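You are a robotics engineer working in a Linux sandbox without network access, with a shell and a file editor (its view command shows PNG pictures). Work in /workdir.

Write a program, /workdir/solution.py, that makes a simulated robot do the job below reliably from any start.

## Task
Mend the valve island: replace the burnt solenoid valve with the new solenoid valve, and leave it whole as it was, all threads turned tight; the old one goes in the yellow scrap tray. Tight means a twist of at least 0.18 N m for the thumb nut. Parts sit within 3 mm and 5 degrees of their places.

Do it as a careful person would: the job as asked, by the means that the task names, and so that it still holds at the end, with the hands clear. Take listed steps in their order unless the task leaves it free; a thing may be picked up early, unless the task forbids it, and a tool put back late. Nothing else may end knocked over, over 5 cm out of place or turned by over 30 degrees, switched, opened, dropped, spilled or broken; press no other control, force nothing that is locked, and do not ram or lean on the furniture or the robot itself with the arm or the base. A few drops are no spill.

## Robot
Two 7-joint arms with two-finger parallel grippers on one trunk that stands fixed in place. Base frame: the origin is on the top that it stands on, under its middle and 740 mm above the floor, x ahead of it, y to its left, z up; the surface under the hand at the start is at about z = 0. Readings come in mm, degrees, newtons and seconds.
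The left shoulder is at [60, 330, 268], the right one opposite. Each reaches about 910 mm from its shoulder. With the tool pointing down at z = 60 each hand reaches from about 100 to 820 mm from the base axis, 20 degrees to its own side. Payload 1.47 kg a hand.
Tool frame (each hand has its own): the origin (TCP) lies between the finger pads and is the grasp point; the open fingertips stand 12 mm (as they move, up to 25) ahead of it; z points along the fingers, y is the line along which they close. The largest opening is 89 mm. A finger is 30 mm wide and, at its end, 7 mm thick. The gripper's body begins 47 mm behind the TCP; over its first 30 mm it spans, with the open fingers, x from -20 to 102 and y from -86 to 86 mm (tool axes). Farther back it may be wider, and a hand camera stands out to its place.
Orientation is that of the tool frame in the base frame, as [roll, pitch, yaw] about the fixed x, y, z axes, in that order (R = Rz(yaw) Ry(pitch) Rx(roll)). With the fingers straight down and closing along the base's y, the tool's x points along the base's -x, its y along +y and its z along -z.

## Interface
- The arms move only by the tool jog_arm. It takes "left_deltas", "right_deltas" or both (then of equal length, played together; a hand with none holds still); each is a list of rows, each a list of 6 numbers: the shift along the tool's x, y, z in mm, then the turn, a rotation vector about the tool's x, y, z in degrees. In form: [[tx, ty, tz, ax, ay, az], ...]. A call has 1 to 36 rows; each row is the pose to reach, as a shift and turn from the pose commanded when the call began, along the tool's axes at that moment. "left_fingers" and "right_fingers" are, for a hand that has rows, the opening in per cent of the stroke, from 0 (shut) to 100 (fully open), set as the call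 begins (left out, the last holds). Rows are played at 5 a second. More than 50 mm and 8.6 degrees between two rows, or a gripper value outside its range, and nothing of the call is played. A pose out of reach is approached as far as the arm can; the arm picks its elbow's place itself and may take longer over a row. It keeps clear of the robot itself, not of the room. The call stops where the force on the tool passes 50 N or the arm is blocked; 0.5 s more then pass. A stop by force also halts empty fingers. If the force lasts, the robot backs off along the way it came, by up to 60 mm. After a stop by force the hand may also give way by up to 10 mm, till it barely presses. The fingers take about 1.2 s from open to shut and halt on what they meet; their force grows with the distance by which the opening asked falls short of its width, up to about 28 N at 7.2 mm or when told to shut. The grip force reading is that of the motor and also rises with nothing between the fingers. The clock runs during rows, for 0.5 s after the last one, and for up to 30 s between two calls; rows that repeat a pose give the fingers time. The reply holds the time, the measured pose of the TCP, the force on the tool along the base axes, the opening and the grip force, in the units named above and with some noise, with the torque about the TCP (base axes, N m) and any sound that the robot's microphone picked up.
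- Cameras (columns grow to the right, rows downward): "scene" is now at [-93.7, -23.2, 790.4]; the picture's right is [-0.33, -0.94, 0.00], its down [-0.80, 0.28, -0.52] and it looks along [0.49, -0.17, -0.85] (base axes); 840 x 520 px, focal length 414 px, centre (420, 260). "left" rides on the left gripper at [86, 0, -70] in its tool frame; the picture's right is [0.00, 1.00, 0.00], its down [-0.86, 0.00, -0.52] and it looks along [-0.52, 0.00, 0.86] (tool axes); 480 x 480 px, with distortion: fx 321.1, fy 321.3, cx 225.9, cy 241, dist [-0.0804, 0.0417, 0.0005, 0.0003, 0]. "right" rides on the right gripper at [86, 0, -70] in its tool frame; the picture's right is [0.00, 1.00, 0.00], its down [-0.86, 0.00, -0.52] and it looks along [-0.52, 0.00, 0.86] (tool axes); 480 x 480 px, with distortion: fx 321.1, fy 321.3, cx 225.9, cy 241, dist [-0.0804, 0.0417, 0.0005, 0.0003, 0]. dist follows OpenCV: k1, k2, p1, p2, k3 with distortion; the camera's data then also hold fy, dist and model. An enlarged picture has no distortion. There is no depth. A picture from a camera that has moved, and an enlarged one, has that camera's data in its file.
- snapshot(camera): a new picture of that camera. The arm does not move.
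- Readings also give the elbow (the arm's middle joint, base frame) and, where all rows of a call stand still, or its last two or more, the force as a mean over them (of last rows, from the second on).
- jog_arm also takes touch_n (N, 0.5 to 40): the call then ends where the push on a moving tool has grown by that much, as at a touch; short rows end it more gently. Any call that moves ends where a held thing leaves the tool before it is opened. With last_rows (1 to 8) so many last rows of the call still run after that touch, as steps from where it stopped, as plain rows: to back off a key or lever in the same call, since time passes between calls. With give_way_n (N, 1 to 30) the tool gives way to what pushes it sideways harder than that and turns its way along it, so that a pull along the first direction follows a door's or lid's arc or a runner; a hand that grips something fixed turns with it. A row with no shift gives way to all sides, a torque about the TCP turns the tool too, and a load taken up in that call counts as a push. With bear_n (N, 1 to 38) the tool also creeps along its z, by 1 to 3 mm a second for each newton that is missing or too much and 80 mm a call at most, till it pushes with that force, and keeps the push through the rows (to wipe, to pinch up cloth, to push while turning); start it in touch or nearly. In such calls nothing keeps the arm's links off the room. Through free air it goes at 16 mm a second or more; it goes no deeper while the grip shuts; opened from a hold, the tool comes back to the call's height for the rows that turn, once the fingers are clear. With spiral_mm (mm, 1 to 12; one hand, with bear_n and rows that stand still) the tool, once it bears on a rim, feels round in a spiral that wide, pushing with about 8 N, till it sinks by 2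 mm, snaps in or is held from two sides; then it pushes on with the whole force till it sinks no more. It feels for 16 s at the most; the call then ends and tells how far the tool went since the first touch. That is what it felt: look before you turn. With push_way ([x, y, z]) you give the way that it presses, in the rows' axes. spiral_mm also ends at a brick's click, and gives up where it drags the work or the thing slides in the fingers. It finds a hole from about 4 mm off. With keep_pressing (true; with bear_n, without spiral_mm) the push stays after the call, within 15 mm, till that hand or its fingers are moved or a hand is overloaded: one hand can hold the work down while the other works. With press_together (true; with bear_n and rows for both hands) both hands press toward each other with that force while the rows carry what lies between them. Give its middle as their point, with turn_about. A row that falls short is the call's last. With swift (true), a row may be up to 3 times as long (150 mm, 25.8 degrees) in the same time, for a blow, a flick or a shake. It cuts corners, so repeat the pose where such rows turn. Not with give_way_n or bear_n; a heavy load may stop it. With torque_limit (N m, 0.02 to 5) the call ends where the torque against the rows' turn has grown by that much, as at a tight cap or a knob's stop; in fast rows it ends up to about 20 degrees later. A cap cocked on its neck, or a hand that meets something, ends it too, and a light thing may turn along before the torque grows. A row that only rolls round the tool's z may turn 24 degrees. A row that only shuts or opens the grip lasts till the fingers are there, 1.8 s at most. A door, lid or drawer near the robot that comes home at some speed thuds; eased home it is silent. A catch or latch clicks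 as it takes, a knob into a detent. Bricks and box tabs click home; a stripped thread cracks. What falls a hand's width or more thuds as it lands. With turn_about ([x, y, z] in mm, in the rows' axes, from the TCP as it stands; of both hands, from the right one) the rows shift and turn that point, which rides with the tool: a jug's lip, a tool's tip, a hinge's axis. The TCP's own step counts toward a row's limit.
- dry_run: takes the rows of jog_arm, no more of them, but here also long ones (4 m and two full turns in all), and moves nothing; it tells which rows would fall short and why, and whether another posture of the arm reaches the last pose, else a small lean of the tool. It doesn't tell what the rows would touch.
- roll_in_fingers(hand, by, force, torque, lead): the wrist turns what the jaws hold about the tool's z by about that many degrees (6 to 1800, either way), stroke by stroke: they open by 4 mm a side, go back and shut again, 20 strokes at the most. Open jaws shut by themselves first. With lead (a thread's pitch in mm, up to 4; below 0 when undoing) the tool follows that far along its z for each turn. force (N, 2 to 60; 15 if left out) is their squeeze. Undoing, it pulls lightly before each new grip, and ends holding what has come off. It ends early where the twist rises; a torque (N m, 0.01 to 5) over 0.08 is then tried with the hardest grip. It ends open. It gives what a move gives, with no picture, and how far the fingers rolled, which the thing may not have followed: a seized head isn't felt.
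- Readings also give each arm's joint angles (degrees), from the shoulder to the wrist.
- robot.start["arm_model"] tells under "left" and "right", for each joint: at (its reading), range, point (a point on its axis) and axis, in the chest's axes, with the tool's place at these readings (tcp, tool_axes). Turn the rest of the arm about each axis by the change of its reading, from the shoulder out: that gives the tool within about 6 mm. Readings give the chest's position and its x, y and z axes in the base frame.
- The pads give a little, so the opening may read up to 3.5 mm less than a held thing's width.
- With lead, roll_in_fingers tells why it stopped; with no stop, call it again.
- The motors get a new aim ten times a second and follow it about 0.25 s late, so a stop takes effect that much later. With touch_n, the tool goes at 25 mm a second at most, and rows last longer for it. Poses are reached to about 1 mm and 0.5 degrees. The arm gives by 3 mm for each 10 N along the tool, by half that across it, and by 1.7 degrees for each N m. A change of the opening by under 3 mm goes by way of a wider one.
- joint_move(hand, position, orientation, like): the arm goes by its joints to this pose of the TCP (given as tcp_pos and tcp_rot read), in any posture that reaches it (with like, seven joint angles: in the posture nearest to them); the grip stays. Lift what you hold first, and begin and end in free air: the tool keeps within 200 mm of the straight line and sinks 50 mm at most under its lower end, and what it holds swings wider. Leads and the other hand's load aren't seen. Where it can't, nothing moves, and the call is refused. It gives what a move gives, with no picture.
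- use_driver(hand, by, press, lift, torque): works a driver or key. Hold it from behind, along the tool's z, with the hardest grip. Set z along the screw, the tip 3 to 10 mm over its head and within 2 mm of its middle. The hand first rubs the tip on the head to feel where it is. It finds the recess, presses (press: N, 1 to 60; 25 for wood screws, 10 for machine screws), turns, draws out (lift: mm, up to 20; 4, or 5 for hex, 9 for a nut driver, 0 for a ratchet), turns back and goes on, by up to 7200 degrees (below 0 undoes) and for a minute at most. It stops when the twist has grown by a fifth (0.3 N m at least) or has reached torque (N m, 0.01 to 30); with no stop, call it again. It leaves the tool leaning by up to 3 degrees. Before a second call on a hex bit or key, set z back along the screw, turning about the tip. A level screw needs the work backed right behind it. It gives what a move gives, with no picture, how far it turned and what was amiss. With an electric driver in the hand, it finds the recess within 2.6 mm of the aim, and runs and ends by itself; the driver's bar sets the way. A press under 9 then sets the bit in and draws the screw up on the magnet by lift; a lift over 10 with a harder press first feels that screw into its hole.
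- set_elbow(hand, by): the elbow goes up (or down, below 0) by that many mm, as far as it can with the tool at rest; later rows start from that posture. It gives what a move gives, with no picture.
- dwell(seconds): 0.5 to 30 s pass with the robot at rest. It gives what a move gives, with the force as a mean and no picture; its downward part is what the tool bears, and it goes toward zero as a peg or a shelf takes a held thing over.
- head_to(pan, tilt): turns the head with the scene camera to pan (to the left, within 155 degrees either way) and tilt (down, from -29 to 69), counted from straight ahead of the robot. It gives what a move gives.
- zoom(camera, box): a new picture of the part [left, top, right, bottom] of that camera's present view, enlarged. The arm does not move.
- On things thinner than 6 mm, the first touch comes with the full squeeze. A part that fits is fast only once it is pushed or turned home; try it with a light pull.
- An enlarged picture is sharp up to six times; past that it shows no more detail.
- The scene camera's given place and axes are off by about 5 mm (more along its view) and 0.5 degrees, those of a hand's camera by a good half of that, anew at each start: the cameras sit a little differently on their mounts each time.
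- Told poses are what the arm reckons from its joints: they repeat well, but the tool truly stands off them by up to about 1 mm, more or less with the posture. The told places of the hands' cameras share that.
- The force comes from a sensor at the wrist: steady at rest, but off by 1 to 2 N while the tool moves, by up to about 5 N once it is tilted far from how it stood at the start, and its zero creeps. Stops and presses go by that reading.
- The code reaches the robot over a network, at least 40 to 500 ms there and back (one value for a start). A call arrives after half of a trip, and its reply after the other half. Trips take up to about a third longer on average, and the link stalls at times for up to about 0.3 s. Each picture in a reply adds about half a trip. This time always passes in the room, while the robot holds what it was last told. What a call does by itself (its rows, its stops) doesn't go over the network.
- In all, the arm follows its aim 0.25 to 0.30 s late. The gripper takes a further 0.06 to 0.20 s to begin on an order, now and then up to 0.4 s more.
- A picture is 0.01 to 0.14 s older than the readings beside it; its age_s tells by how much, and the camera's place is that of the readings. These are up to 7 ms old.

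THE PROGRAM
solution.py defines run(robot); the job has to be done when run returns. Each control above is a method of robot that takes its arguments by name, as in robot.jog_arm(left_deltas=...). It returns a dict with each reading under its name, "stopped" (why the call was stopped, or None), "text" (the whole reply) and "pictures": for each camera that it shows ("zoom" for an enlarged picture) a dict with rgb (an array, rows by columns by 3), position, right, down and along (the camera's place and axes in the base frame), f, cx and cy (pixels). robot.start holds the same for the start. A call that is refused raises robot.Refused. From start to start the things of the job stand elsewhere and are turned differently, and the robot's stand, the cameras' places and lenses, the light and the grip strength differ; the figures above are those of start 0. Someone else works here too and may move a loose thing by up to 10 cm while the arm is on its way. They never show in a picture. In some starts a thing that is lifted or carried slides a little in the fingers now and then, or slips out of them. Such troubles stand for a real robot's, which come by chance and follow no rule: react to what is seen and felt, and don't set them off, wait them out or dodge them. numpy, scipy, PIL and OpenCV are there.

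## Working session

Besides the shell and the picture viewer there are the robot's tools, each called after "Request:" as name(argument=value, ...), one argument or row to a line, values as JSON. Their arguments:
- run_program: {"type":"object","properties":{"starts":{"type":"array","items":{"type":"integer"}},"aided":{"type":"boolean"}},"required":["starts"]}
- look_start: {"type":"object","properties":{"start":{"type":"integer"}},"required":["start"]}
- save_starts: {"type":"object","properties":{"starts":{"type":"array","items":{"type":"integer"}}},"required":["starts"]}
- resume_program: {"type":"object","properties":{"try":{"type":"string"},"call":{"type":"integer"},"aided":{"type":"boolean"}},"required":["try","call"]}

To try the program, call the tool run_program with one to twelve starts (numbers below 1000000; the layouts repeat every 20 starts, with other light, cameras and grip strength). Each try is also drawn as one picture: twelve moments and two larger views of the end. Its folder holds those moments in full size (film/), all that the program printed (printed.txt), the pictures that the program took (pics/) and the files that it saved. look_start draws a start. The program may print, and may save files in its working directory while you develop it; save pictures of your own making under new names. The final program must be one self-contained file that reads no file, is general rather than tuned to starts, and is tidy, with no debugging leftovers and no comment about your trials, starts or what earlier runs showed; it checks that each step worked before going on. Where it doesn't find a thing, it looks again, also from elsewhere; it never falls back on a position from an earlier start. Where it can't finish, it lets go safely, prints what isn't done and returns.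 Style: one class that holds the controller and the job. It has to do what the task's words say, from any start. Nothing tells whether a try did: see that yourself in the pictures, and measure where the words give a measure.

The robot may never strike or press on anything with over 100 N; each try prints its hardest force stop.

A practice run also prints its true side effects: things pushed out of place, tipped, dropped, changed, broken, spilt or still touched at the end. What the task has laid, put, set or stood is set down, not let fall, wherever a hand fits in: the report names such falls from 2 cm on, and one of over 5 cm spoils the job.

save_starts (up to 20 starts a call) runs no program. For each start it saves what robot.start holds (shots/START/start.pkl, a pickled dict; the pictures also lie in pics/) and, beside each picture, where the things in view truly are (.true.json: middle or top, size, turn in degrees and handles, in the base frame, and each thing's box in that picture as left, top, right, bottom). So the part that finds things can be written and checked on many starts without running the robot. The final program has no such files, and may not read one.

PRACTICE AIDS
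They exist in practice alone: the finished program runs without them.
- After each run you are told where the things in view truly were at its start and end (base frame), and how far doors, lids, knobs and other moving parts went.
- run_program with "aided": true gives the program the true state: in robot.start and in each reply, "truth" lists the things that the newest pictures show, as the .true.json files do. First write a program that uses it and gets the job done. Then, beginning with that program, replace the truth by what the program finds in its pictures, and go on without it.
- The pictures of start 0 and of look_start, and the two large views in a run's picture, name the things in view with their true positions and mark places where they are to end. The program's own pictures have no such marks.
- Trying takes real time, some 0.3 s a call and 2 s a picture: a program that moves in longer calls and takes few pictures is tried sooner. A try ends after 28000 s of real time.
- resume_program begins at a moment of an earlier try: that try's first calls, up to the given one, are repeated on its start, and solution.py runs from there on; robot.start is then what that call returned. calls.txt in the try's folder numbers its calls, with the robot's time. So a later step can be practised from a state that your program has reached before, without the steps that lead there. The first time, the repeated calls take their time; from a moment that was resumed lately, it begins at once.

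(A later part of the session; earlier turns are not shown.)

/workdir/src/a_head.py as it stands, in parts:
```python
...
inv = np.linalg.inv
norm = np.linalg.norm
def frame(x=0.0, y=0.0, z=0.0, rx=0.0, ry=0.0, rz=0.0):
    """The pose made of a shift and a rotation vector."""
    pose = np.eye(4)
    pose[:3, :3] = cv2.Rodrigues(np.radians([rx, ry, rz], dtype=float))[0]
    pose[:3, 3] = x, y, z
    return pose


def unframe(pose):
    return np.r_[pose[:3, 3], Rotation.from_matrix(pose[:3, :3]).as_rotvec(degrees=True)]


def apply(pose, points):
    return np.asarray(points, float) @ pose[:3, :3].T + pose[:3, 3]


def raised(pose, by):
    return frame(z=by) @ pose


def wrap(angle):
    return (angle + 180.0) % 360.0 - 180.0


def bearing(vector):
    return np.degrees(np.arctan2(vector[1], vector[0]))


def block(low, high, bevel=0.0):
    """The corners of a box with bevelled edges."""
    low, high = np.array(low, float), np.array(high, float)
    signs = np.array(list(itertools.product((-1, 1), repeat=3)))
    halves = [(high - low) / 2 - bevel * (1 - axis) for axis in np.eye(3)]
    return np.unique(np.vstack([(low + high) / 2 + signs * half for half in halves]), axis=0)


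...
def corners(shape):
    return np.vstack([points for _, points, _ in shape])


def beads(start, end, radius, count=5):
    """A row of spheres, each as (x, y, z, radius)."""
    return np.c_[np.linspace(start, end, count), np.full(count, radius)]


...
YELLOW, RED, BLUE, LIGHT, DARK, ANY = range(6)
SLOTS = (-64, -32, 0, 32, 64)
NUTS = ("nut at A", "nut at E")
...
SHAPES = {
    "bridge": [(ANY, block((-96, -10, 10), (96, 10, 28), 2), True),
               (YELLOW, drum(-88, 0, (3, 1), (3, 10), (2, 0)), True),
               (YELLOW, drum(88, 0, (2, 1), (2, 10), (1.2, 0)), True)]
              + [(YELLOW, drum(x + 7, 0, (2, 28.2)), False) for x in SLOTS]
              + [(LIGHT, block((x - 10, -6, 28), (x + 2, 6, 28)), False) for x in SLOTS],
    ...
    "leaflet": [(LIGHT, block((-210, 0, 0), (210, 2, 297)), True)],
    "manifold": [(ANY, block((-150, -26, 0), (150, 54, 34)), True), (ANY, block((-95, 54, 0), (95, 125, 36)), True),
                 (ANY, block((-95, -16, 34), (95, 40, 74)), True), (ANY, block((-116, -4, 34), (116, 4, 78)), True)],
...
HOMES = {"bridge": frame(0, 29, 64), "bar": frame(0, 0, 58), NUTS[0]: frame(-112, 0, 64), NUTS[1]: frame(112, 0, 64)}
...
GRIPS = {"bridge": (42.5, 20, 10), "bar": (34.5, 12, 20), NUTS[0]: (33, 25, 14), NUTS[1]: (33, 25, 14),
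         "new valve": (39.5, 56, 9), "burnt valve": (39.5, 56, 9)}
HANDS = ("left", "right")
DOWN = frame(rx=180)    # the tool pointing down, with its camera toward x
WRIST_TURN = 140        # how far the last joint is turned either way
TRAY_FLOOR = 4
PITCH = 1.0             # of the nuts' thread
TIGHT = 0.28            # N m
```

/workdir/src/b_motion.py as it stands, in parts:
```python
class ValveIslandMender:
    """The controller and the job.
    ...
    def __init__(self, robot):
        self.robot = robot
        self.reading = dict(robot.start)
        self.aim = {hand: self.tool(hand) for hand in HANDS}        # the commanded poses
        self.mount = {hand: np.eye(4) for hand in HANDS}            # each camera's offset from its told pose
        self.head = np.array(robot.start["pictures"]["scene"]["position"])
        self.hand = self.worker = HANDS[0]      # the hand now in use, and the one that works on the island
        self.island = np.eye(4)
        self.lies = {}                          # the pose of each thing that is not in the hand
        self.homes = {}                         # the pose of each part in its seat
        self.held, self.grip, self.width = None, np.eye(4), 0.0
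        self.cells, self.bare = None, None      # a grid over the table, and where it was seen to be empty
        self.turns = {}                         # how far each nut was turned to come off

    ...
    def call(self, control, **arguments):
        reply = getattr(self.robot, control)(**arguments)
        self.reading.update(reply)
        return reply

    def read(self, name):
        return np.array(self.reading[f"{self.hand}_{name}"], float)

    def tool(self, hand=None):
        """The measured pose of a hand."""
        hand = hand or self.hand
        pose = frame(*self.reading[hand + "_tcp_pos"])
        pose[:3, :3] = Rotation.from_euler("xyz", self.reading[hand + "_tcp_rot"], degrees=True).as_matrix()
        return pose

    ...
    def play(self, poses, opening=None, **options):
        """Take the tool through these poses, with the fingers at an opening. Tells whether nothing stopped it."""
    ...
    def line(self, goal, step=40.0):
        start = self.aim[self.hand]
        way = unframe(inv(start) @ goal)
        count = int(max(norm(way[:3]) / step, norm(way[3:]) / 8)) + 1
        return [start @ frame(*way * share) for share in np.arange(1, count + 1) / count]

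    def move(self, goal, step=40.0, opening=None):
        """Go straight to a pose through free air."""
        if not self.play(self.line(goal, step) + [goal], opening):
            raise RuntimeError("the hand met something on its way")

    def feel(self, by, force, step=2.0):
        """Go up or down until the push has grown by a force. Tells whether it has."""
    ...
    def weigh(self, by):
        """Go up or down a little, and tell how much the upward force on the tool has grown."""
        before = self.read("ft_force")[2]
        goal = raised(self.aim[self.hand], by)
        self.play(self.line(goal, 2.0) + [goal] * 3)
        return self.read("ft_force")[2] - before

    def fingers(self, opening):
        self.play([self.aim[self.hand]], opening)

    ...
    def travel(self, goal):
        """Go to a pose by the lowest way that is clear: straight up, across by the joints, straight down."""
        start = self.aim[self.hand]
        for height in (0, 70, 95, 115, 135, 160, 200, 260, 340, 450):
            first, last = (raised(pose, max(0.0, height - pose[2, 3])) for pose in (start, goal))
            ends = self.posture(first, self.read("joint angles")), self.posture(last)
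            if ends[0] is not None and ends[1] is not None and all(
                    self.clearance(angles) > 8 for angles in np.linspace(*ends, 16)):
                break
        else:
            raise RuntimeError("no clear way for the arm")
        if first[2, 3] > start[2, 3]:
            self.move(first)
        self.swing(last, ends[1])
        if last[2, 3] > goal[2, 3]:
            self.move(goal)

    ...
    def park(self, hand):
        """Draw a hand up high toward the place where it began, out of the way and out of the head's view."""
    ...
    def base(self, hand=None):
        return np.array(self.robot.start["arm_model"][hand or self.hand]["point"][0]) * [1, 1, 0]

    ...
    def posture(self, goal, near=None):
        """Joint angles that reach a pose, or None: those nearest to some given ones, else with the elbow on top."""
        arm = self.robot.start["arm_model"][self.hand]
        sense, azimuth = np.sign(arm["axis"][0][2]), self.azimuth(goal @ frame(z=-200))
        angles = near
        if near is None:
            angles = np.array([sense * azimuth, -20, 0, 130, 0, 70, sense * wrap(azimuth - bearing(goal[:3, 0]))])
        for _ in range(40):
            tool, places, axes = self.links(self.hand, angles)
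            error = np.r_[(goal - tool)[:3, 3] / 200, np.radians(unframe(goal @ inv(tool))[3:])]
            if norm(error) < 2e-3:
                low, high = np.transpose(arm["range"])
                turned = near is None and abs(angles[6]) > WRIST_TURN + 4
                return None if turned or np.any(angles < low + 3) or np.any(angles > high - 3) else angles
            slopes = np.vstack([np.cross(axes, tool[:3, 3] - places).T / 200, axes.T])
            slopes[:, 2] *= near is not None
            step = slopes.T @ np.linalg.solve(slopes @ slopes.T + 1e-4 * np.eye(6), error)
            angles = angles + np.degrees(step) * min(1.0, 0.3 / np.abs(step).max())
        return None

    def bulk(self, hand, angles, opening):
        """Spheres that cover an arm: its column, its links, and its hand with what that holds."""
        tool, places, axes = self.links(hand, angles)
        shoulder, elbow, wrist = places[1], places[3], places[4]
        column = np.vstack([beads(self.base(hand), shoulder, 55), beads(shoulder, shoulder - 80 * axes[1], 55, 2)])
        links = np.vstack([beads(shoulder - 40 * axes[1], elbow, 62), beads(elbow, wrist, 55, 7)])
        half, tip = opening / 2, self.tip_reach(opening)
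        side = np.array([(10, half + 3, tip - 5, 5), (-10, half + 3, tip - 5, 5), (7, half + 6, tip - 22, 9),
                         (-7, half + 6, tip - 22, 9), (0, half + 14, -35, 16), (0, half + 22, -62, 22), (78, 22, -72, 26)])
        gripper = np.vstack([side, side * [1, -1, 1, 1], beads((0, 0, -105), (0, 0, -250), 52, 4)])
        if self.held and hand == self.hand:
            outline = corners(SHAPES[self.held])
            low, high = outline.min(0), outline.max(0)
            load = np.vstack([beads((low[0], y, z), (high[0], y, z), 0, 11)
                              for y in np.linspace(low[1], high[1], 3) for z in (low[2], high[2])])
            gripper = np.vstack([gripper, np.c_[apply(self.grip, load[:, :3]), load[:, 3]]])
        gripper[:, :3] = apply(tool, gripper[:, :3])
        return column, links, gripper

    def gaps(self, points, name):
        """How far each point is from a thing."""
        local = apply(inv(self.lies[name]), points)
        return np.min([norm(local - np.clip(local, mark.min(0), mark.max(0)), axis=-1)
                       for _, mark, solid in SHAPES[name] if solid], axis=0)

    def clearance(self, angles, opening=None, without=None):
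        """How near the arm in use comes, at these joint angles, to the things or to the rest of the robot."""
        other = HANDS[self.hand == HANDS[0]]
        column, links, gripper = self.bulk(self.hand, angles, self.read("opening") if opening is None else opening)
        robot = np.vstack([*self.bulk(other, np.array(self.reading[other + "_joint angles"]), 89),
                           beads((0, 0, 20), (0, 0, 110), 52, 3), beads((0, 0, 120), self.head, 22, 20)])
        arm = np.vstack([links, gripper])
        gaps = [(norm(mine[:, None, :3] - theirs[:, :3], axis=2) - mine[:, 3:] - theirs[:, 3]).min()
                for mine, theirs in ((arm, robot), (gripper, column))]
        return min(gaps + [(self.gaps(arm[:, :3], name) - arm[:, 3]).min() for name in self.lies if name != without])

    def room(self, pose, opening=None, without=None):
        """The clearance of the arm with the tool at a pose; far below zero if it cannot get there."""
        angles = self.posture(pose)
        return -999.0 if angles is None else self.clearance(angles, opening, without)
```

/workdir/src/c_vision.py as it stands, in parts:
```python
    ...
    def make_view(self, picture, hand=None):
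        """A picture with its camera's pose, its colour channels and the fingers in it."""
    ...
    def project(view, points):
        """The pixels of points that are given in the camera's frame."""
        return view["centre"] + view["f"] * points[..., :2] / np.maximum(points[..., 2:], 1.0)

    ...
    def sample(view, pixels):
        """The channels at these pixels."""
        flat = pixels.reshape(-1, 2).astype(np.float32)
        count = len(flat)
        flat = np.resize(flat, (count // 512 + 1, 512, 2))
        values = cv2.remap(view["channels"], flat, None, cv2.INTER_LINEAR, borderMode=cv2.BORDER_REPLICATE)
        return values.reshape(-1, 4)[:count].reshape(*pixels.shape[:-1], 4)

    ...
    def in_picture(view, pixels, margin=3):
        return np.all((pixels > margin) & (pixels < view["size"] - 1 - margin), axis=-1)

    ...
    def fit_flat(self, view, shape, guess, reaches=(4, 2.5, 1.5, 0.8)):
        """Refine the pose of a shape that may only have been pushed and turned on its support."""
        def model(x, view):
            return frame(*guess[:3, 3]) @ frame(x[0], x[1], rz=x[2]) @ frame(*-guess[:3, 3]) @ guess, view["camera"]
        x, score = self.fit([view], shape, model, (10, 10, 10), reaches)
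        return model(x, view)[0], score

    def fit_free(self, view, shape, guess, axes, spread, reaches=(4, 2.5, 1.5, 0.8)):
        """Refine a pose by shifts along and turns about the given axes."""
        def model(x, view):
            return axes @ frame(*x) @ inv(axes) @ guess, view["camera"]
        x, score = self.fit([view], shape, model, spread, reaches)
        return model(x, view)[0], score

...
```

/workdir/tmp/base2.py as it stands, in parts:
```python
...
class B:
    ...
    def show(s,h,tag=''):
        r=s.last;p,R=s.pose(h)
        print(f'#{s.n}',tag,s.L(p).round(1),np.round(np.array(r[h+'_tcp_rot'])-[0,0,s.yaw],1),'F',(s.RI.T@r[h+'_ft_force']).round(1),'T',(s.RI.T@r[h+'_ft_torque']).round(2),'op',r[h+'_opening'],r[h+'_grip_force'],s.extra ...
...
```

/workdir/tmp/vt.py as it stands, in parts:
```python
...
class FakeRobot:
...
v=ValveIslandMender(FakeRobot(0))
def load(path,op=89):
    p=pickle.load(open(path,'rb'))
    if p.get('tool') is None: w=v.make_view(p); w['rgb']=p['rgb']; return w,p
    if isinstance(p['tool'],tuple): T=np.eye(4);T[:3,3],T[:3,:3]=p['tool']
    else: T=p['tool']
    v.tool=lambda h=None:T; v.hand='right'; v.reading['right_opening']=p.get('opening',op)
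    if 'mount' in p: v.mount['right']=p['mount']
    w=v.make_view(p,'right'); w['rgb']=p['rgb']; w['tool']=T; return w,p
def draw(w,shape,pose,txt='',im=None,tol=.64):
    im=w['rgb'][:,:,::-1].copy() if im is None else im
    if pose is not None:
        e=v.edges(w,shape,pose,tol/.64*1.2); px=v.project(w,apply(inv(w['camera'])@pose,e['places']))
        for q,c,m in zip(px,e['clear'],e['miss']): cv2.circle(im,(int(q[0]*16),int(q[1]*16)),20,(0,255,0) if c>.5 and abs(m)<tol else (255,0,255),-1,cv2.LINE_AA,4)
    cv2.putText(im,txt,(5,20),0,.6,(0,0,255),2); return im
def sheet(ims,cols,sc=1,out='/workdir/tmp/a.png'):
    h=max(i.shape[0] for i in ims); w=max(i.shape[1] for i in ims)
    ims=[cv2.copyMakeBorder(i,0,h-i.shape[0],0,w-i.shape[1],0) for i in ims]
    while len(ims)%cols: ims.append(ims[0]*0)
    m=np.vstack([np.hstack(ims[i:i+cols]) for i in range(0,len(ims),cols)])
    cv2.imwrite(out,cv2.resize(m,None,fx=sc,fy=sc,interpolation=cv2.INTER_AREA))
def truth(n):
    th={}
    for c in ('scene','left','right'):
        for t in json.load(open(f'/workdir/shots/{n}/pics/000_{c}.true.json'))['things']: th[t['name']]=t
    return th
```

```bash
cd /workdir && python3 - <<'EOF'
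p='/workdir/src/a_head.py'; s=open(p).read()
a=s.index('    "manifold":'); b=s.index('}\nHOMES')
s=s[:a]+'''    "manifold": [(ANY, block(low, high), True) for low, high in (
        ((-150, -26, 0), (150, 54, 34)), ((-95, 54, 0), (95, 125, 36)), ((-74, -16, 34), (74, 40, 58)),
        ((-95, 18, 34), (95, 40, 74)), ((-117, -5, 34), (-107, 5, 78)), ((107, -5, 34), (117, 5, 78)))],
'''+s[b:]
open(p,'w').write(s)
p='/workdir/src/b_motion.py'; s=open(p).read()
s=s.replace("np.any(angles < low + 3) or np.any(angles > high - 3)","np.any(angles < low + 2) or np.any(angles > high - 2)")
s=s.replace("""        self.head = np.array(robot.start["pictures"]["scene"]["position"])
""","""        self.lenses = {camera: self.make_view(picture) for camera, picture in robot.start["pictures"].items()}
        for hand in HANDS:
            self.lenses[hand]["camera"] = inv(self.tool(hand)) @ self.lenses[hand]["camera"]
""")
s=s.replace("beads((0, 0, 120), self.head, 22, 20)])","""
                           beads((0, 0, 120), self.lenses["scene"]["camera"][:3, 3], 22, 20)])""").replace("52, 3), \n","52, 3),\n")
s=s.replace("self.clearance(angles) > 8 for","self.clearance(angles) > (14 if self.held else 8) for")
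open(p,'w').write(s)
EOF
cat > src/d_find.py <<'EOF'

    def look(self, name=None, pose=None, margin=12.0, camera=None):
        """A new view from the hand in use or from the head: enlarged round a thing, if one is named."""
        camera = camera or self.hand
        hand = camera if camera in HANDS else None
        lens = self.lenses[camera]
        box = np.r_[0, 0, lens["size"]]
        if name:
            eye = self.tool(hand) @ lens["camera"] if hand else lens["camera"]
            seen = apply(inv(eye) @ pose, corners(SHAPES[name]))
            pixels = np.clip(self.project(lens, seen), 0, lens["size"])
            half = np.ptp(pixels, axis=0).max() / 2 + margin * lens["f"] / max(seen[:, 2].mean(), 50)
            half = np.clip(half, 45, lens["size"].min() / 2)
            middle = np.clip((pixels.min(0) + pixels.max(0)) / 2, half, lens["size"] - half)
            box = np.r_[middle - half, middle + half]
        reply = self.call("zoom", camera=camera, box=[int(edge) for edge in box])
        view = self.make_view(reply["pictures"]["zoom"], hand)
        if self.held and name != self.held:
            view["hiding"] += [(self.tool() @ self.grip, np.array([points.min(0) - 1, points.max(0) + 1]))
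                               for _, points, solid in SHAPES[self.held] if solid]
        return view

    # ------------------------------------------------------------------ finding

    def recognise(self, name, camera, around, radius):
        """Look for a thing on the table, and closer at each likely place. Returns its pose, or None."""
        shape, tried = SHAPES[name], []
        reaches = (10, 6, 3, 2, 1.5) if camera == "scene" else (8, 4, 2.5, 1.5, 1.2)
        for guess in self.guesses(self.look(camera=camera), shape, np.eye(4), around, radius, 30):
            place = guess[:3, 3]
            if len(tried) == 4 or any(norm(place - other) < 30 for other in tried) or self.taken(name, guess):
                continue
            tried.append(place)
            view = self.look(name, guess, 40, camera)
            fits = [self.fit_flat(view, shape, pose, reaches)
                    for pose in [guess] + self.guesses(view, shape, np.eye(4), place, 40, 4)]
            pose, score = max(fits, key=lambda fit: fit[1])
            if score > LIKELY and not self.taken(name, pose):
                return pose
        return None

    def taken(self, name, pose):
        """Whether another thing is known to be there."""
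        middle = apply(pose, corners(SHAPES[name]).mean(0))
        return any(self.gaps(middle, other) < 3 for other in self.lies if other != name)

    def viewpoints(self, place):
        """Bring cameras to bear on a place and then on all of the table, naming each when it is ready."""
        if place is not None:
            for heading, lean in itertools.product((0, 60, -60, 120, -120), (10, -20, 35)):
                spot = frame(*place[:2], rz=bearing(place - self.base()) + heading)
                pose = spot @ frame(ry=-lean) @ frame(z=230) @ DOWN
                if self.room(pose) > 15:
                    self.travel(pose)
                    yield self.hand
                    break
        yield "scene"
        for turn in (0, -50, 50, -100, 100):
            if self.overlook(turn):
                yield self.hand
        self.park(self.hand)
        yield "scene"

    def overlook(self, turn):
        """Hold the hand's camera high over the table, so far round from the island. Tells whether that is possible."""
        pose = frame(*self.base(), rz=self.azimuth(self.island) + turn) @ frame(330, 0, 310, ry=-20) @ DOWN
        clear = self.room(pose) > 20
        if clear:
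            self.travel(pose)
        return clear

    def search(self, name):
        """Find a thing that is not where it was thought to be, or whose place is not known yet."""
        place = self.lies[name][:3, 3] if name in self.lies else None
        for camera in self.viewpoints(place):
            pose = self.recognise(name, camera, self.island[:3, 3], 800)
            if pose is not None:
                self.lies[name] = pose
                return
        raise RuntimeError(f"the {name} is nowhere to be seen")

    def find_island(self):
        """Find the island from the head, turning the head if it does not show."""
        for pan in (None, 0, -40, 40):
            if pan is not None:
                self.call("head_to", pan=pan, tilt=55)
                self.lenses["scene"] = self.make_view(self.call("snapshot", camera="scene")["pictures"]["scene"])
            pose = self.recognise("island", "scene", np.zeros(3), 1000)
            if pose is not None:
                self.set_island(pose)
                return
        raise RuntimeError("the valve island is nowhere to be seen")

    def set_island(self, pose):
        self.island = self.lies["manifold"] = pose
        self.homes = {name: pose @ home for name, home in HOMES.items()}
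        self.lies.update(self.homes)

    def find_leaflet(self, view):
        """Find the leaflet that leans behind the island, by its light face against the table."""
        across, up = np.linspace(-200, 200, 14), np.linspace(15, 150, 5)
        rim = np.vstack([np.c_[across, 0 * across, 0 * across, 0 * across, 0 * across, -np.ones(14)]]
                        + [np.c_[0 * up + 210 * side, 0 * up, up, 0 * up + side, 0 * up, 0 * up] for side in (-1, 1)])
        pairs = np.array([rim[:, :3] - 8 * rim[:, 3:], rim[:, :3] + 8 * rim[:, 3:]])
        leans = [frame(rz=turn) @ frame(rx=-27) for turn in range(-30, 31, 3)]
        places = np.array(list(itertools.product(range(-300, 301, 10), range(90, 301, 10), [0])))
        points = np.array([apply(lean, pairs) for lean in leans])[:, None] + places[:, None, None]
        pixels = self.project(view, apply(inv(view["camera"]) @ self.island, points))
        light = self.sample(view, pixels)[..., LIGHT]
        contrast = np.clip(light[:, :, 0] - light[:, :, 1], -0.3, 0.8).mean(2)
        turn, place = np.unravel_index(contrast.argmax(), contrast.shape)
        if contrast.max() > 0.3:
            guess = self.island @ frame(*places[place]) @ leans[turn]
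            self.lies["leaflet"] = self.fit_flat(view, SHAPES["leaflet"], guess, (12, 8))[0]

    def note_table(self, view):
        """Mark the cells that look like the table round the island as bare."""
        seen = apply(inv(view["camera"]), self.cells)
        pixels = self.project(view, seen)
        shown = self.in_picture(view, pixels) & (seen[..., 2] > 50)
        colour = self.sample(view, pixels)
        known = shown & (self.bare if self.bare.any() else np.abs(self.gaps(self.cells, "manifold") - 70) < 40)
        if known.sum() > 30:
            self.bare |= shown & np.all(np.abs(colour - np.median(colour[known], axis=0)) < [0.3, 0.3, 0.3, 0.6], axis=-1)

    def calibrate(self):
        """Look at the island from several sides, and work out its pose and the hand camera's true place."""
        stations = [(180, -10, 29, 200, "bridge"), (180, 0, 29, 135, "bridge"), (180, -112, 0, 150, NUTS[0]),
                    (90, 0, 20, 190, "bridge"), (-90, 0, 38, 190, "bridge"),
                    (0, 112, 0, 150, NUTS[1]), (0, 0, 29, 135, "bridge"), (0, 10, 29, 200, "bridge")]
        views = []
        for heading, x, y, z, name in stations:
            pose = self.island @ frame(x, y, z, rz=heading) @ DOWN
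            if self.room(pose) < 8:
                continue
            self.travel(pose)
            views.append(self.look(name, self.homes[name], 25 if not views else 8))
            if len(views) == 1:
                guesses = [self.island] + self.guesses(views[0], SHAPES["island"], np.eye(4), self.island[:3, 3], 70, 3)
                fits = [self.fit_flat(views[0], SHAPES["island"], guess, (10, 6, 3, 1.5)) for guess in guesses]
                self.set_island(max(fits, key=lambda fit: fit[1])[0])

        def model(x, view):
            return self.island @ frame(x[6], x[7], rz=x[8]), view["told"] @ frame(*x[:6])

        x, score = self.fit(views, SHAPES["island"], model, (3, 3, 3, 0.3, 0.3, 0.3, 10, 10, 3), (8, 6, 4, 2.5, 1.5, 0.8, 0.8))
        if len(views) < 4 or score < LIKELY:
            raise RuntimeError("the valve island cannot be measured")
        self.mount[self.hand] = frame(*x[:6])
        self.set_island(model(x, views[0])[0])

    def survey(self):
        """Learn where everything is."""
        for hand in HANDS:
            self.park(hand)
        self.find_island()
        self.hand = self.worker = min(HANDS, key=lambda hand: norm(self.base(hand) - self.island[:3, 3]))
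        grid = np.mgrid[-600:601:10, -380:301:10, 0:1][..., 0].transpose(1, 2, 0)
        self.cells, self.bare = apply(self.island, grid), np.zeros(grid.shape[:2], bool)
        view = self.look(camera="scene")
        self.find_leaflet(view)
        self.note_table(view)
        for name in ("new valve", "tray"):
            pose = self.recognise(name, "scene", self.island[:3, 3], 800)
            if pose is not None:
                self.lies[name] = pose
        self.calibrate()
        for turn in (-45, 45):
            if self.overlook(turn):
                self.note_table(self.look())
        for name in ("new valve", "tray"):
            if name not in self.lies:
                self.search(name)

    def find_burnt_valve(self):
        """Find the one valve in the row that is not blue, and its seat."""
        for heading, x in ((0, 0), (180, 0), (0, 30), (180, -30)):
            self.travel(self.island @ frame(x, 5, 150, rz=heading) @ DOWN)
            view = self.look("valve row", self.island)
            row = self.fit_free(view, SHAPES["valve row"], self.island, self.island, (1, 1, 0.01, 0.01, 0.01, 0.05))[0]
            tops = np.array([[(x + dx, y, 58) for dx in (-5, 0, 5) for y in (-12, -4, 4, 12)] for x in SLOTS])
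            blue = np.median(self.sample(view, self.project(view, apply(inv(view["camera"]) @ row, tops)))[..., BLUE], axis=1)
            if np.sum(blue < 0.4 * np.median(blue)) == 1:
                home = row @ frame(SLOTS[blue.argmin()], 12, 25)
                self.lies["burnt valve"] = self.homes["burnt valve"] = self.homes["new valve"] = home
                return
        raise RuntimeError("no valve looks burnt")
EOF
cat > src/e_job.py <<'EOF'

    # ------------------------------------------------------------------ handling

    def grasp(self, name, pose, turn, lean=0):
        """The tool's pose for a grip on a part: turned about the upright, and leaning with the camera up."""
        return pose @ frame(z=GRIPS[name][0] - 14, rz=turn) @ frame(ry=-lean) @ frame(z=14) @ DOWN

    def choose_grasp(self, name):
        """The best way to take a loose part: (hand, turn, lean, width, whether it can be fitted as so held)."""
        pose, options = self.lies[name], []
        turns = (0, 180) if name in ("bridge", "bar") else (0, 180, 90, 270)
        for hand, turn, lean in itertools.product(HANDS, turns, (0, 15, -15, 30, -30)):
            across = "valve" in name and turn in (90, 270)
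            fit = hand == self.worker and not across and (lean == 0 or lean == 15 and "valve" in name)
            cost = abs(lean) / 8 + 10 * (not fit) + 2 * (hand != self.worker) + (turn != self.sides.get(name, turn))
            options.append((cost, hand, turn, lean, 20 if across else GRIPS[name][1], fit))
        best, merit = None, -np.inf
        for cost, self.hand, turn, lean, width, fit in sorted(options):
            if 15 - cost <= merit:
                break
            grasp = self.grasp(name, pose, turn, lean)
            room = self.room(grasp, width + 14, name)
            if room > 0 and min(room, 15) - cost > merit and self.room(raised(grasp, HOVER), 89, name) > 0:
                best, merit = (self.hand, turn, lean, width, fit), min(room, 15) - cost
        return best

    def use(self, hand):
        """Go on with a hand; the one used till now is parked if it is the other."""
        if hand != self.hand:
            self.park(self.hand)
            self.hand = hand

    def close_on(self, name, grasp, width, gap):
        """From above, go down round a part and grip it. Tells whether it is held."""
        above = raised(grasp, self.aim[self.hand][2, 3] - grasp[2, 3])
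        self.move(above, opening=width + gap)
        if not self.feel(grasp[2, 3] - above[2, 3], 6, 5):
            self.fingers(0)
            if abs(self.read("opening") - width) < 3.6:
                pose, score = self.fit_flat(self.look(name, self.lies[name]), SHAPES[name], self.lies[name])
                if score > LIKELY:
                    self.lies[name] = pose
                self.held, self.width, self.grip = name, width, inv(self.tool()) @ self.lies.pop(name)
                return True
            self.fingers(width + gap)
        self.move(above)
        return False

    def pick(self, name):
        """Take a loose part from the table. Tells whether it can be fitted as it is held."""
        for _ in range(8):
            used = self.hand
            choice = self.choose_grasp(name)
            self.hand = used
            if choice is None:
                raise RuntimeError(f"no hand can get at the {name}")
            hand, turn, lean, width, fit = choice
            self.use(hand)
            believed = self.lies[name]
            self.travel(raised(self.grasp(name, believed, turn, lean), HOVER))
            pose, score = self.fit_flat(self.look(name, believed, 25), SHAPES[name], believed, (12, 8, 4, 2.5, 1.5, 0.8))
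            if score < LIKELY:
                self.search(name)
                continue
            self.lies[name] = pose
            if norm(unframe(inv(believed) @ pose)[:5 if name in NUTS else 6]) > 8:
                continue
            if self.close_on(name, self.grasp(name, pose, turn, lean), width, 14):
                self.move(raised(self.aim[self.hand], 25))
                return fit
        raise RuntimeError(f"the {name} cannot be gripped")

    def regard(self):
        """Measure how the held part now sits in the fingers."""
        believed = self.tool() @ self.grip
        view = self.look(self.held, believed, 15)
        pose, score = self.fit_free(view, SHAPES[self.held], believed, self.tool() @ frame(z=18),
                                    (3, 0.3, 3, 0.3, 5, 0.3), (8, 4, 2.5, 1.5, 0.8))
        if score > LIKELY:
            self.grip = inv(self.tool()) @ pose

    def release(self, gap):
        """Open the fingers and draw them up off the part."""
        name, self.held = self.held, None
        self.lies[name] = self.tool() @ self.grip
        self.fingers(self.width + gap)
        self.move(raised(self.aim[self.hand], HOVER))

    def set_down(self, pose):
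        """Stand the held part at a pose, by touch."""
        name = self.held
        for _ in range(3):
            self.travel(raised(pose, 20) @ inv(self.grip))
            self.regard()
            self.move(raised(pose, 12) @ inv(self.grip))
            if self.feel(-20, 3) and (self.tool() @ self.grip)[2, 3] < pose[2, 3] + 4:
                self.release(12)
                self.lies[name] = pose
                return
        raise RuntimeError(f"the {name} cannot be set down")

    def put_aside(self):
        """Stand the held part on the nearest bare place where the working hand can take it again."""
        name, used = self.held, self.hand
        free = self.bare.copy()
        for other in self.lies:
            free &= self.gaps(self.cells + [0, 0, 10], other) > (35 if other == "new valve" else 5)
        size = (np.ptp(corners(SHAPES[name]), axis=0)[:2] + 2 * (45 if "valve" in name else 25)) // 20 * 2 + 1
        free = cv2.erode(free.astype(np.uint8), np.ones(size.astype(int), np.uint8), borderValue=0) > 0
        places = self.cells[free & (norm(self.cells - self.base(self.worker), axis=-1) > 235)]
        yaw = bearing(self.island[:3, 0])
        for place in places[np.argsort(norm(places - self.tool()[:3, 3], axis=1))][::3]:
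            for turn in (0, 180) if name in NUTS or "valve" in name else (0,):
                pose = frame(*place, rz=yaw + turn)
                rooms = [self.room(pose @ inv(self.grip), self.width + 14, None, False)]
                self.hand = self.worker
                rooms.append(max(self.room(self.grasp(name, pose, side), GRIPS[name][1] + 14, None, False) for side in (0, 180)))
                self.hand = used
                if min(rooms) > 18:
                    return self.set_down(pose)
        raise RuntimeError(f"there is no room for the {name}")

    def carry(self, name, deliver, take=None):
        """Take a part and deliver it; if it slips out on the way, take it up from where it fell."""
        for _ in range(8):
            try:
                if take:
                    take, first = None, take
                    first(name)
                elif not self.pick(name) and deliver != self.put_aside:
                    self.put_aside()
                    continue
                return deliver()
            except InterruptedError as slip:
                print(slip)
                self.move(raised(self.aim[self.hand], 30), opening=89)
                self.search(name)
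        raise RuntimeError(f"the {name} cannot be carried")

    # ------------------------------------------------------------------ work on the island

    def grip_seated(self, name, turn):
        """Grip a part in its seat, and note just where that seat is."""
        for _ in range(3):
            grasp = self.grasp(name, self.homes[name], turn)
            self.travel(raised(grasp, 35))
            if self.close_on(name, grasp, GRIPS[name][1], 7):
                self.homes[name] = self.tool() @ self.grip
                return
        raise RuntimeError(f"the {name} cannot be gripped in its seat")

    def pull_out(self, name):
        """Draw a part straight up out of its seat."""
        turn = min((0, 180), key=lambda turn: abs(wrap(bearing(self.island[:3, 0]) + turn - self.azimuth(self.homes[name]))))
        self.sides[name] = turn
        self.grip_seated(name, turn)
        if self.feel(GRIPS[name][2] + 12, 35, 5):
            raise RuntimeError(f"the {name} does not come out")
        self.move(raised(self.aim[self.hand], max(0.0, 100 - (self.tool() @ self.grip)[2, 3])))
        self.regard()

    def height_over(self, home):
        return (self.tool() @ self.grip)[2, 3] - home[2, 3]

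    def enter(self, home, depth):
        """Bring the held part over its seat and feel it down by at least a depth past the first meeting."""
        entry = GRIPS[self.held][2]
        for attempt in range(5):
            self.travel(raised(home, max(entry + 8, 96 - home[2, 3])) @ inv(self.grip))
            self.regard()
            self.move(raised(home, self.height_over(home)) @ inv(self.grip))
            if not self.feel(entry + 3 - self.height_over(home), 5, 5):
                self.feel(-entry - 5, 4)
            if attempt and entry - depth < self.height_over(home) < entry + 3:
                down = inv(self.aim[self.hand])[:3, :3] @ [0, 0, -1]
                self.play([self.aim[self.hand]] * 2, bear_n=8, spiral_mm=2 + attempt, push_way=down.tolist())
            if self.height_over(home) < entry - depth:
                return
        raise RuntimeError(f"the {self.held} does not go into its seat")

    def plug_in(self):
        """Push the held valve or bridge home, and try it with a light pull."""
        name = self.held
        home = self.homes[name]
        for force in (20, 26, 32):
            self.enter(home, 2.5)
            self.feel(-self.height_over(home) - force / 2.5, force)
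            self.play([raised(self.aim[self.hand], self.tool()[2, 3] - self.aim[self.hand][2, 3] + 0.5)] * 3)
            if self.weigh(1.5) < -2:
                self.weigh(-4)
                self.release(7)
                self.lies[name] = home
                return
        raise RuntimeError(f"the {name} does not snap home")

    def lay_bar(self):
        self.enter(self.homes["bar"], 17)
        self.release(7)
        self.lies["bar"] = self.homes["bar"]

    def scrap(self):
        """Set the held valve down in the middle of the tray."""
        for _ in range(4):
            tray = self.lies["tray"]
            poses = [tray @ frame(z=TRAY_FLOOR, rz=turn) for turn in range(0, 360, 30)]
            pose = max(poses, key=lambda pose: min(40, self.room(raised(pose, 40) @ inv(self.grip), None, "tray")))
            self.travel(raised(pose, 110) @ inv(self.grip))
            seen, score = self.fit_flat(self.look("tray", tray, 30), SHAPES["tray"], tray, (15, 8, 4, 2))
            if score < LIKELY:
                self.search("tray")
                continue
            del self.lies["tray"]
            try:
                return self.set_down(seen @ inv(tray) @ pose)
            finally:
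                self.lies["tray"] = seen
        raise RuntimeError("the tray cannot be found")

    # ------------------------------------------------------------------ the thumb nuts

    def stroke_ends(self, name):
        """The least and the greatest heading for turning a nut at which opening fingers miss the post beside it."""
        azimuth = self.azimuth(self.homes[name])
        post = bearing(self.island[:3, :3] @ [-17 * np.sign(HOMES[name][0, 3]), 20, 0])
        return [next(azimuth + sense * turn for turn in range(WRIST_TURN - 4, 60, -2)
                     if not 32 < abs(wrap(2 * (azimuth + sense * turn + 90 - post))) < 94) for sense in (-1, 1)]

    def over_nut(self, name, heading, rise):
        """The tool's pose on a nut that has risen so far from its seat."""
        return frame(*self.homes[name][:3, 3] + [0, 0, GRIPS[name][0] + rise], rz=heading) @ DOWN

    def roll(self, name, start, end, rise, step=23.0):
        count = int(abs(end - start) / step) + 1
        return [self.over_nut(name, heading, rise) for heading in np.linspace(start, end, count + 1)]

    def wind_back(self, name, end, rise):
        """Open the fingers and turn the wrist to a heading, high enough to pass the post."""
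        azimuth = self.azimuth(self.homes[name])
        start = azimuth + wrap(bearing(self.aim[self.hand][:3, 0]) - azimuth)
        rows = [self.aim[self.hand]] + self.roll(name, start, end, max(rise, 3.5)) + [self.over_nut(name, end, rise)]
        if not self.play(rows, GRIPS[name][1] + 7):
            raise RuntimeError("the hand met something on its way")

    def unscrew(self, name):
        """Turn a nut off, stroke by stroke, till a light pull lifts it."""
        low, high = self.stroke_ends(name)
        self.grip_seated(name, low - bearing(self.homes[name][:3, 0]))
        self.homes[name] = frame(*self.homes[name][:3, 3], rz=bearing(self.island[:3, 0]))
        self.held, rise = None, 0.0
        for stroke in range(18):
            lead = PITCH * (high - low) / 360
            if stroke:
                self.wind_back(name, low, rise)
            if not self.play([self.aim[self.hand]] + self.roll(name, low, high, rise + lead / 2), 0):
                raise RuntimeError(f"the {name} does not turn")
            rise += lead
            if abs(self.read("opening") - GRIPS[name][1]) > 3.6:
                raise RuntimeError(f"the {name} is not between the fingers")
            if rise > 5 and self.weigh(3) > -2.5:
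                self.turns[name] = rise / PITCH
                self.held, self.grip = name, inv(self.grasp(name, np.eye(4), 0))
                if not self.feel(16, 8, 4):
                    self.move(raised(self.aim[self.hand], 12))
                    return
                self.held = None
        raise RuntimeError(f"the {name} does not come off")

    def screw_on(self):
        """Set the held nut on its stud and turn it down till it is tight."""
        name = self.held
        low, high = self.stroke_ends(name)
        self.grip = self.grip @ frame(rz=bearing(inv(self.grip)[:3, 0]))
        self.enter(frame(*self.homes[name][:3, 3], rz=high), 5)
        rise = self.tool()[2, 3] - self.over_nut(name, 0, 0)[2, 3] - 1.2
        self.held, self.lies[name], limit = None, self.homes[name], None
        for stroke in range(26):
            if stroke:
                self.wind_back(name, high, rise)
            if limit is None:
                rise = max(0.0, rise - PITCH * (high - low) / 360)
                if not self.play([self.aim[self.hand]] + self.roll(name, high, low, rise + 0.3), 0, torque_limit=0.1):
                    limit = TIGHT
            elif self.play([self.aim[self.hand]] + self.roll(name, high, high - 100, rise, 3.0), 0, torque_limit=limit):
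                limit = max(0.22, limit - 0.015)
            else:
                print(f"{name}: twist {abs(self.read('ft_torque')[2]):.2f} N m")
                self.wind_back(name, bearing(self.aim[self.hand][:3, 0]), HOVER / 2)
                return
        raise RuntimeError(f"the {name} does not get tight")

    # ------------------------------------------------------------------ the job

    def let_go(self):
        """Set down what is held, if that can be done, and draw the open hand up."""
        try:
            if self.held:
                self.put_aside()
        except (RuntimeError, InterruptedError) as trouble:
            print(trouble)
        self.held = None
        self.fingers(min(89.0, self.read("opening") + 8))
        self.play(self.line(raised(self.aim[self.hand], max(0.0, 220 - self.aim[self.hand][2, 3]))))

    def mend(self):
        steps = [("look round", self.survey),
                 ("take the contact bridge off", lambda: self.carry("bridge", self.put_aside, self.pull_out)),
                 ("take the nut at A off", lambda: self.carry(NUTS[0], self.put_aside, self.unscrew)),
                 ("take the nut at E off", lambda: self.carry(NUTS[1], self.put_aside, self.unscrew)),
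                 ("take the clamp bar off", lambda: self.carry("bar", self.put_aside, self.pull_out)),
                 ("find the burnt valve", self.find_burnt_valve),
                 ("put the burnt valve in the tray", lambda: self.carry("burnt valve", self.scrap, self.pull_out)),
                 ("plug the new valve in", lambda: self.carry("new valve", self.plug_in)),
                 ("lay the clamp bar on", lambda: self.carry("bar", self.lay_bar)),
                 ("tighten the nut at A", lambda: self.carry(NUTS[0], self.screw_on)),
                 ("tighten the nut at E", lambda: self.carry(NUTS[1], self.screw_on)),
                 ("plug the contact bridge on", lambda: self.carry("bridge", self.plug_in))]
        for index, (words, step) in enumerate(steps):
            try:
                step()
            except (RuntimeError, self.robot.Refused) as trouble:
                print(f"Stopped: {trouble}. Not done: {'; '.join(words for words, _ in steps[index:])}.")
                break
            print("Done:", words)
        self.let_go()


def run(robot):
    ValveIslandMender(robot).mend()
EOF
python3 - <<'EOF'
p='/workdir/src/a_head.py'; s=open(p).read()
s+='''HOVER = 55              # how far over a grip the hand stands to look
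LIKELY = 0.45           # the share of a thing's outline that a picture has to show
'''
open(p,'w').write(s)
p='/workdir/src/b_motion.py'; s=open(p).read()
s=s.replace("def bulk(self, hand, angles, opening):","def bulk(self, hand, angles, opening, laden=False):")
s=s.replace("if self.held and hand == self.hand:","if laden and self.held:")
s=s.replace("def clearance(self, angles, opening=None, without=None):","def clearance(self, angles, opening=None, without=None, laden=True):")
s=s.replace('''self.bulk(self.hand, angles, self.read("opening") if opening is None else opening)''','''self.bulk(self.hand, angles, opening or self.read("opening"), laden)''')
s=s.replace("def room(self, pose, opening=None, without=None):","def room(self, pose, opening=None, without=None, laden=True):")
s=s.replace("self.clearance(angles, opening, without)","self.clearance(angles, opening, without, laden)")
s=s.replace("""        self.turns = {} ""","""        self.sides = {}                         # from which side each part was gripped in its seat
        self.turns = {} """)
open(p,'w').write(s)
EOF
cat > tmp/t4.py <<'EOF'
exec(open('/workdir/tmp/vt.py').read())
# leaflet, table map, coarse guesses on the parked scene pictures and start pictures
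ims=[]
for n in (3,4,7,12,9,21,0,2,6,8,10,13,14,15,16,17,18,19,11):
    T=truth(n%20); m=v; P=lambda k:frame(*T[k]['centre'][:2],rz=T[k]['yaw'])
    if os.path.exists(f'runs/014_start{n}'): w,p=load(f'runs/014_start{n}/scene.pkl')
    else: p=FakeRobot(n).start['pictures']['scene']; w=v.make_view(p); w['rgb']=p['rgb']
    m.lies={}; t=time.time()
    g=m.guesses(w,SHAPES['island'],np.eye(4),np.zeros(3),1000,30); t1=time.time()-t
    print(n,'island',[unframe(inv(P('clamp bar'))@q)[[0,1,5]].round().tolist() for q in g[:3]],round(t1,1),end=' ')
    m.set_island(P('clamp bar')); t=time.time(); m.find_leaflet(w)
    print('leaf',unframe(inv(P('leaflet')@frame(y=-96))@m.lies['leaflet']@frame(rx=27))[[0,1,5]].round(1) if 'leaflet' in m.lies else None,round(time.time()-t,1),end=' ')
    for k,tn in(('new valve','new solenoid valve'),('tray','scrap tray')):
        g=[q for q in m.guesses(w,SHAPES[k],np.eye(4),m.island[:3,3],800,30) if not m.taken(k,q)]
        print(k,[unframe(inv(P(tn))@q)[[0,1,5]].round().tolist() for q in g[:1]],end=' ')
    print()
    grid = np.mgrid[-600:601:10, -380:301:10, 0:1][..., 0].transpose(1, 2, 0)
    m.cells, m.bare = apply(m.island, grid), np.zeros(grid.shape[:2], bool); m.note_table(w)
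    im=draw(w,SHAPES['leaflet'],m.lies.get('leaflet'),str(n),tol=6)
    for q in m.project(w,apply(inv(w['camera']),m.cells[m.bare])): cv2.circle(im,(int(q[0]),int(q[1])),1,(255,255,0),-1)
    ims.append(im)
sheet(ims[:6],2,.9)
EOF
python3 tmp/t4.py
```

```text
3 island [[224.0, -30.0, -15.0], [227.0, 11.0, 6.0], [222.0, 36.0, -160.0]] 0.2 leaf [-0.1  1.5  0.5] 0.2 new valve [[9.0, 20.0, -64.0]] tray [[7.0, 0.0, 45.0]] 
4 island [[221.0, 39.0, -160.0], [224.0, 30.0, 15.0], [225.0, -25.0, -13.0]] 0.5 leaf [-3.1  2.1  0.4] 0.1 new valve [[-5.0, 19.0, 91.0]] tray [[5.0, 3.0, 45.0]] 
7 island [[201.0, 59.0, -150.0], [216.0, 3.0, -0.0], [214.0, 20.0, -171.0]] 0.2 leaf [-9.1  3.3  1. ] 0.2 new valve [[-6.0, 3.0, 20.0]] tray [[-125.0, -551.0, 138.0]] 
12 island [[213.0, 43.0, -164.0], [214.0, -18.0, -15.0], [214.0, 40.0, 15.0]] 0.3 leaf [-3.  15.9  0.6] 0.3 new valve [[10.0, 9.0, 5.0]] tray [[-5.0, 14.0, 135.0]] 
9 island [[228.0, -21.0, -13.0], [226.0, 37.0, -164.0], [227.0, 34.0, 15.0]] 0.2 leaf [ 3.4  6.9 -0.1] 0.2 new valve [[13.0, -5.0, -7.0]] tray [[11.0, 7.0, 45.0]] 
21 island [[223.0, 33.0, -160.0], [226.0, -30.0, -13.0], [227.0, 16.0, 10.0]] 0.2 leaf [ 1.3 -0.4  0.1] 0.2 new valve [[-9.0, 24.0, 27.0]] tray [[7.0, -2.0, 45.0]] 
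0 island [[217.0, -34.0, -15.0], [214.0, 33.0, -160.0], [220.0, 7.0, 6.0]] 0.4 leaf [-2.2  0.6 -0.5] 0.2 new valve [[8.0, 21.0, -64.0]] tray [[-2.0, -4.0, 45.0]] 
2 island [[224.0, -23.0, -13.0], [221.0, 40.0, -160.0], [223.0, 32.0, 15.0]] 0.1 leaf [-1.2  6.7 -0.6] 0.2 new valve [[-10.0, 31.0, -140.0]] tray [[5.0, 3.0, 45.0]] 
6 island [[255.0, -16.0, -12.0], [256.0, 25.0, 9.0], [250.0, 48.0, -159.0]] 0.2 leaf [23.8  9.2  0. ] 0.2 new valve [[28.0, -11.0, -126.0]] tray [[44.0, 9.0, 45.0]] 
8 island [[230.0, -25.0, -13.0], [228.0, 33.0, -164.0], [232.0, 15.0, 7.0]] 0.1 leaf [ 4.7  4.4 -0.8] 0.2 new valve [[-9.0, 11.0, 134.0]] tray [[13.0, -1.0, 45.0]] 
10 island [[225.0, -18.0, -13.0], [223.0, 43.0, -162.0], [224.0, 37.0, 15.0]] 0.1 leaf [2.3 8.3 0.1] 0.2 new valve [[12.0, 9.0, -48.0]] tray [[7.0, 9.0, 45.0]] 
13 island [[220.0, 37.0, -160.0], [223.0, -26.0, -13.0], [224.0, 23.0, 12.0]] 0.4 leaf [ 3.3  0.8 -0.5] 0.2 new valve [[-20.0, 6.0, 34.0]] tray [[1.0, 1.0, 45.0]] 
14 island [[227.0, 38.0, -160.0], [230.0, -25.0, -13.0], [231.0, 24.0, 12.0]] 0.2 leaf [5.3 5.1 0. ] 0.2 new valve [[5.0, -2.0, 162.0]] tray [[10.0, 3.0, 45.0]] 
15 island [[218.0, 36.0, -160.0], [221.0, -27.0, -13.0], [222.0, 22.0, 12.0]] 0.2 leaf [-3.   1.2 -0.3] 0.2 new valve [[16.0, 7.0, -41.0]] tray [[1.0, -1.0, 45.0]] 
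16 island [[216.0, -33.0, -15.0], [219.0, 8.0, 6.0], [214.0, 31.0, -162.0]] 0.3 leaf [-2.7 -4.1  0.5] 0.2 new valve [[-3.0, 21.0, 2.0]] tray [[-6.0, -4.0, 45.0]] 
17 island [[225.0, -19.0, -13.0], [222.0, 45.0, -160.0], [227.0, 22.0, 7.0]] 0.2 leaf [1.8 9.4 0.6] 0.2 new valve [[4.0, 30.0, 158.0]] tray [[5.0, 9.0, 45.0]] 
18 island [[235.0, -21.0, -13.0], [237.0, 20.0, 7.0], [234.0, 37.0, -164.0]] 0.5 leaf [ 6.8 10.1 -0.2] 0.3 new valve [[-17.0, 21.0, 19.0]] tray [[21.0, 7.0, 45.0]] 
19 island [[204.0, 52.0, -160.0], [207.0, 44.0, 15.0], [208.0, -9.0, -12.0]] 0.2 leaf [-15.8  16.3   0.8] 0.2 new valve [[23.0, 21.0, -107.0]] tray [[-16.0, 17.0, 45.0]] 
11 island [[218.0, -28.0, -13.0], [215.0, 35.0, -160.0], [218.0, 27.0, 15.0]] 0.2 leaf [-3.3 -2.4  0.4] 0.2 new valve [[2.0, 17.0, -98.0]] tray [[-3.0, -3.0, 45.0]] 
```

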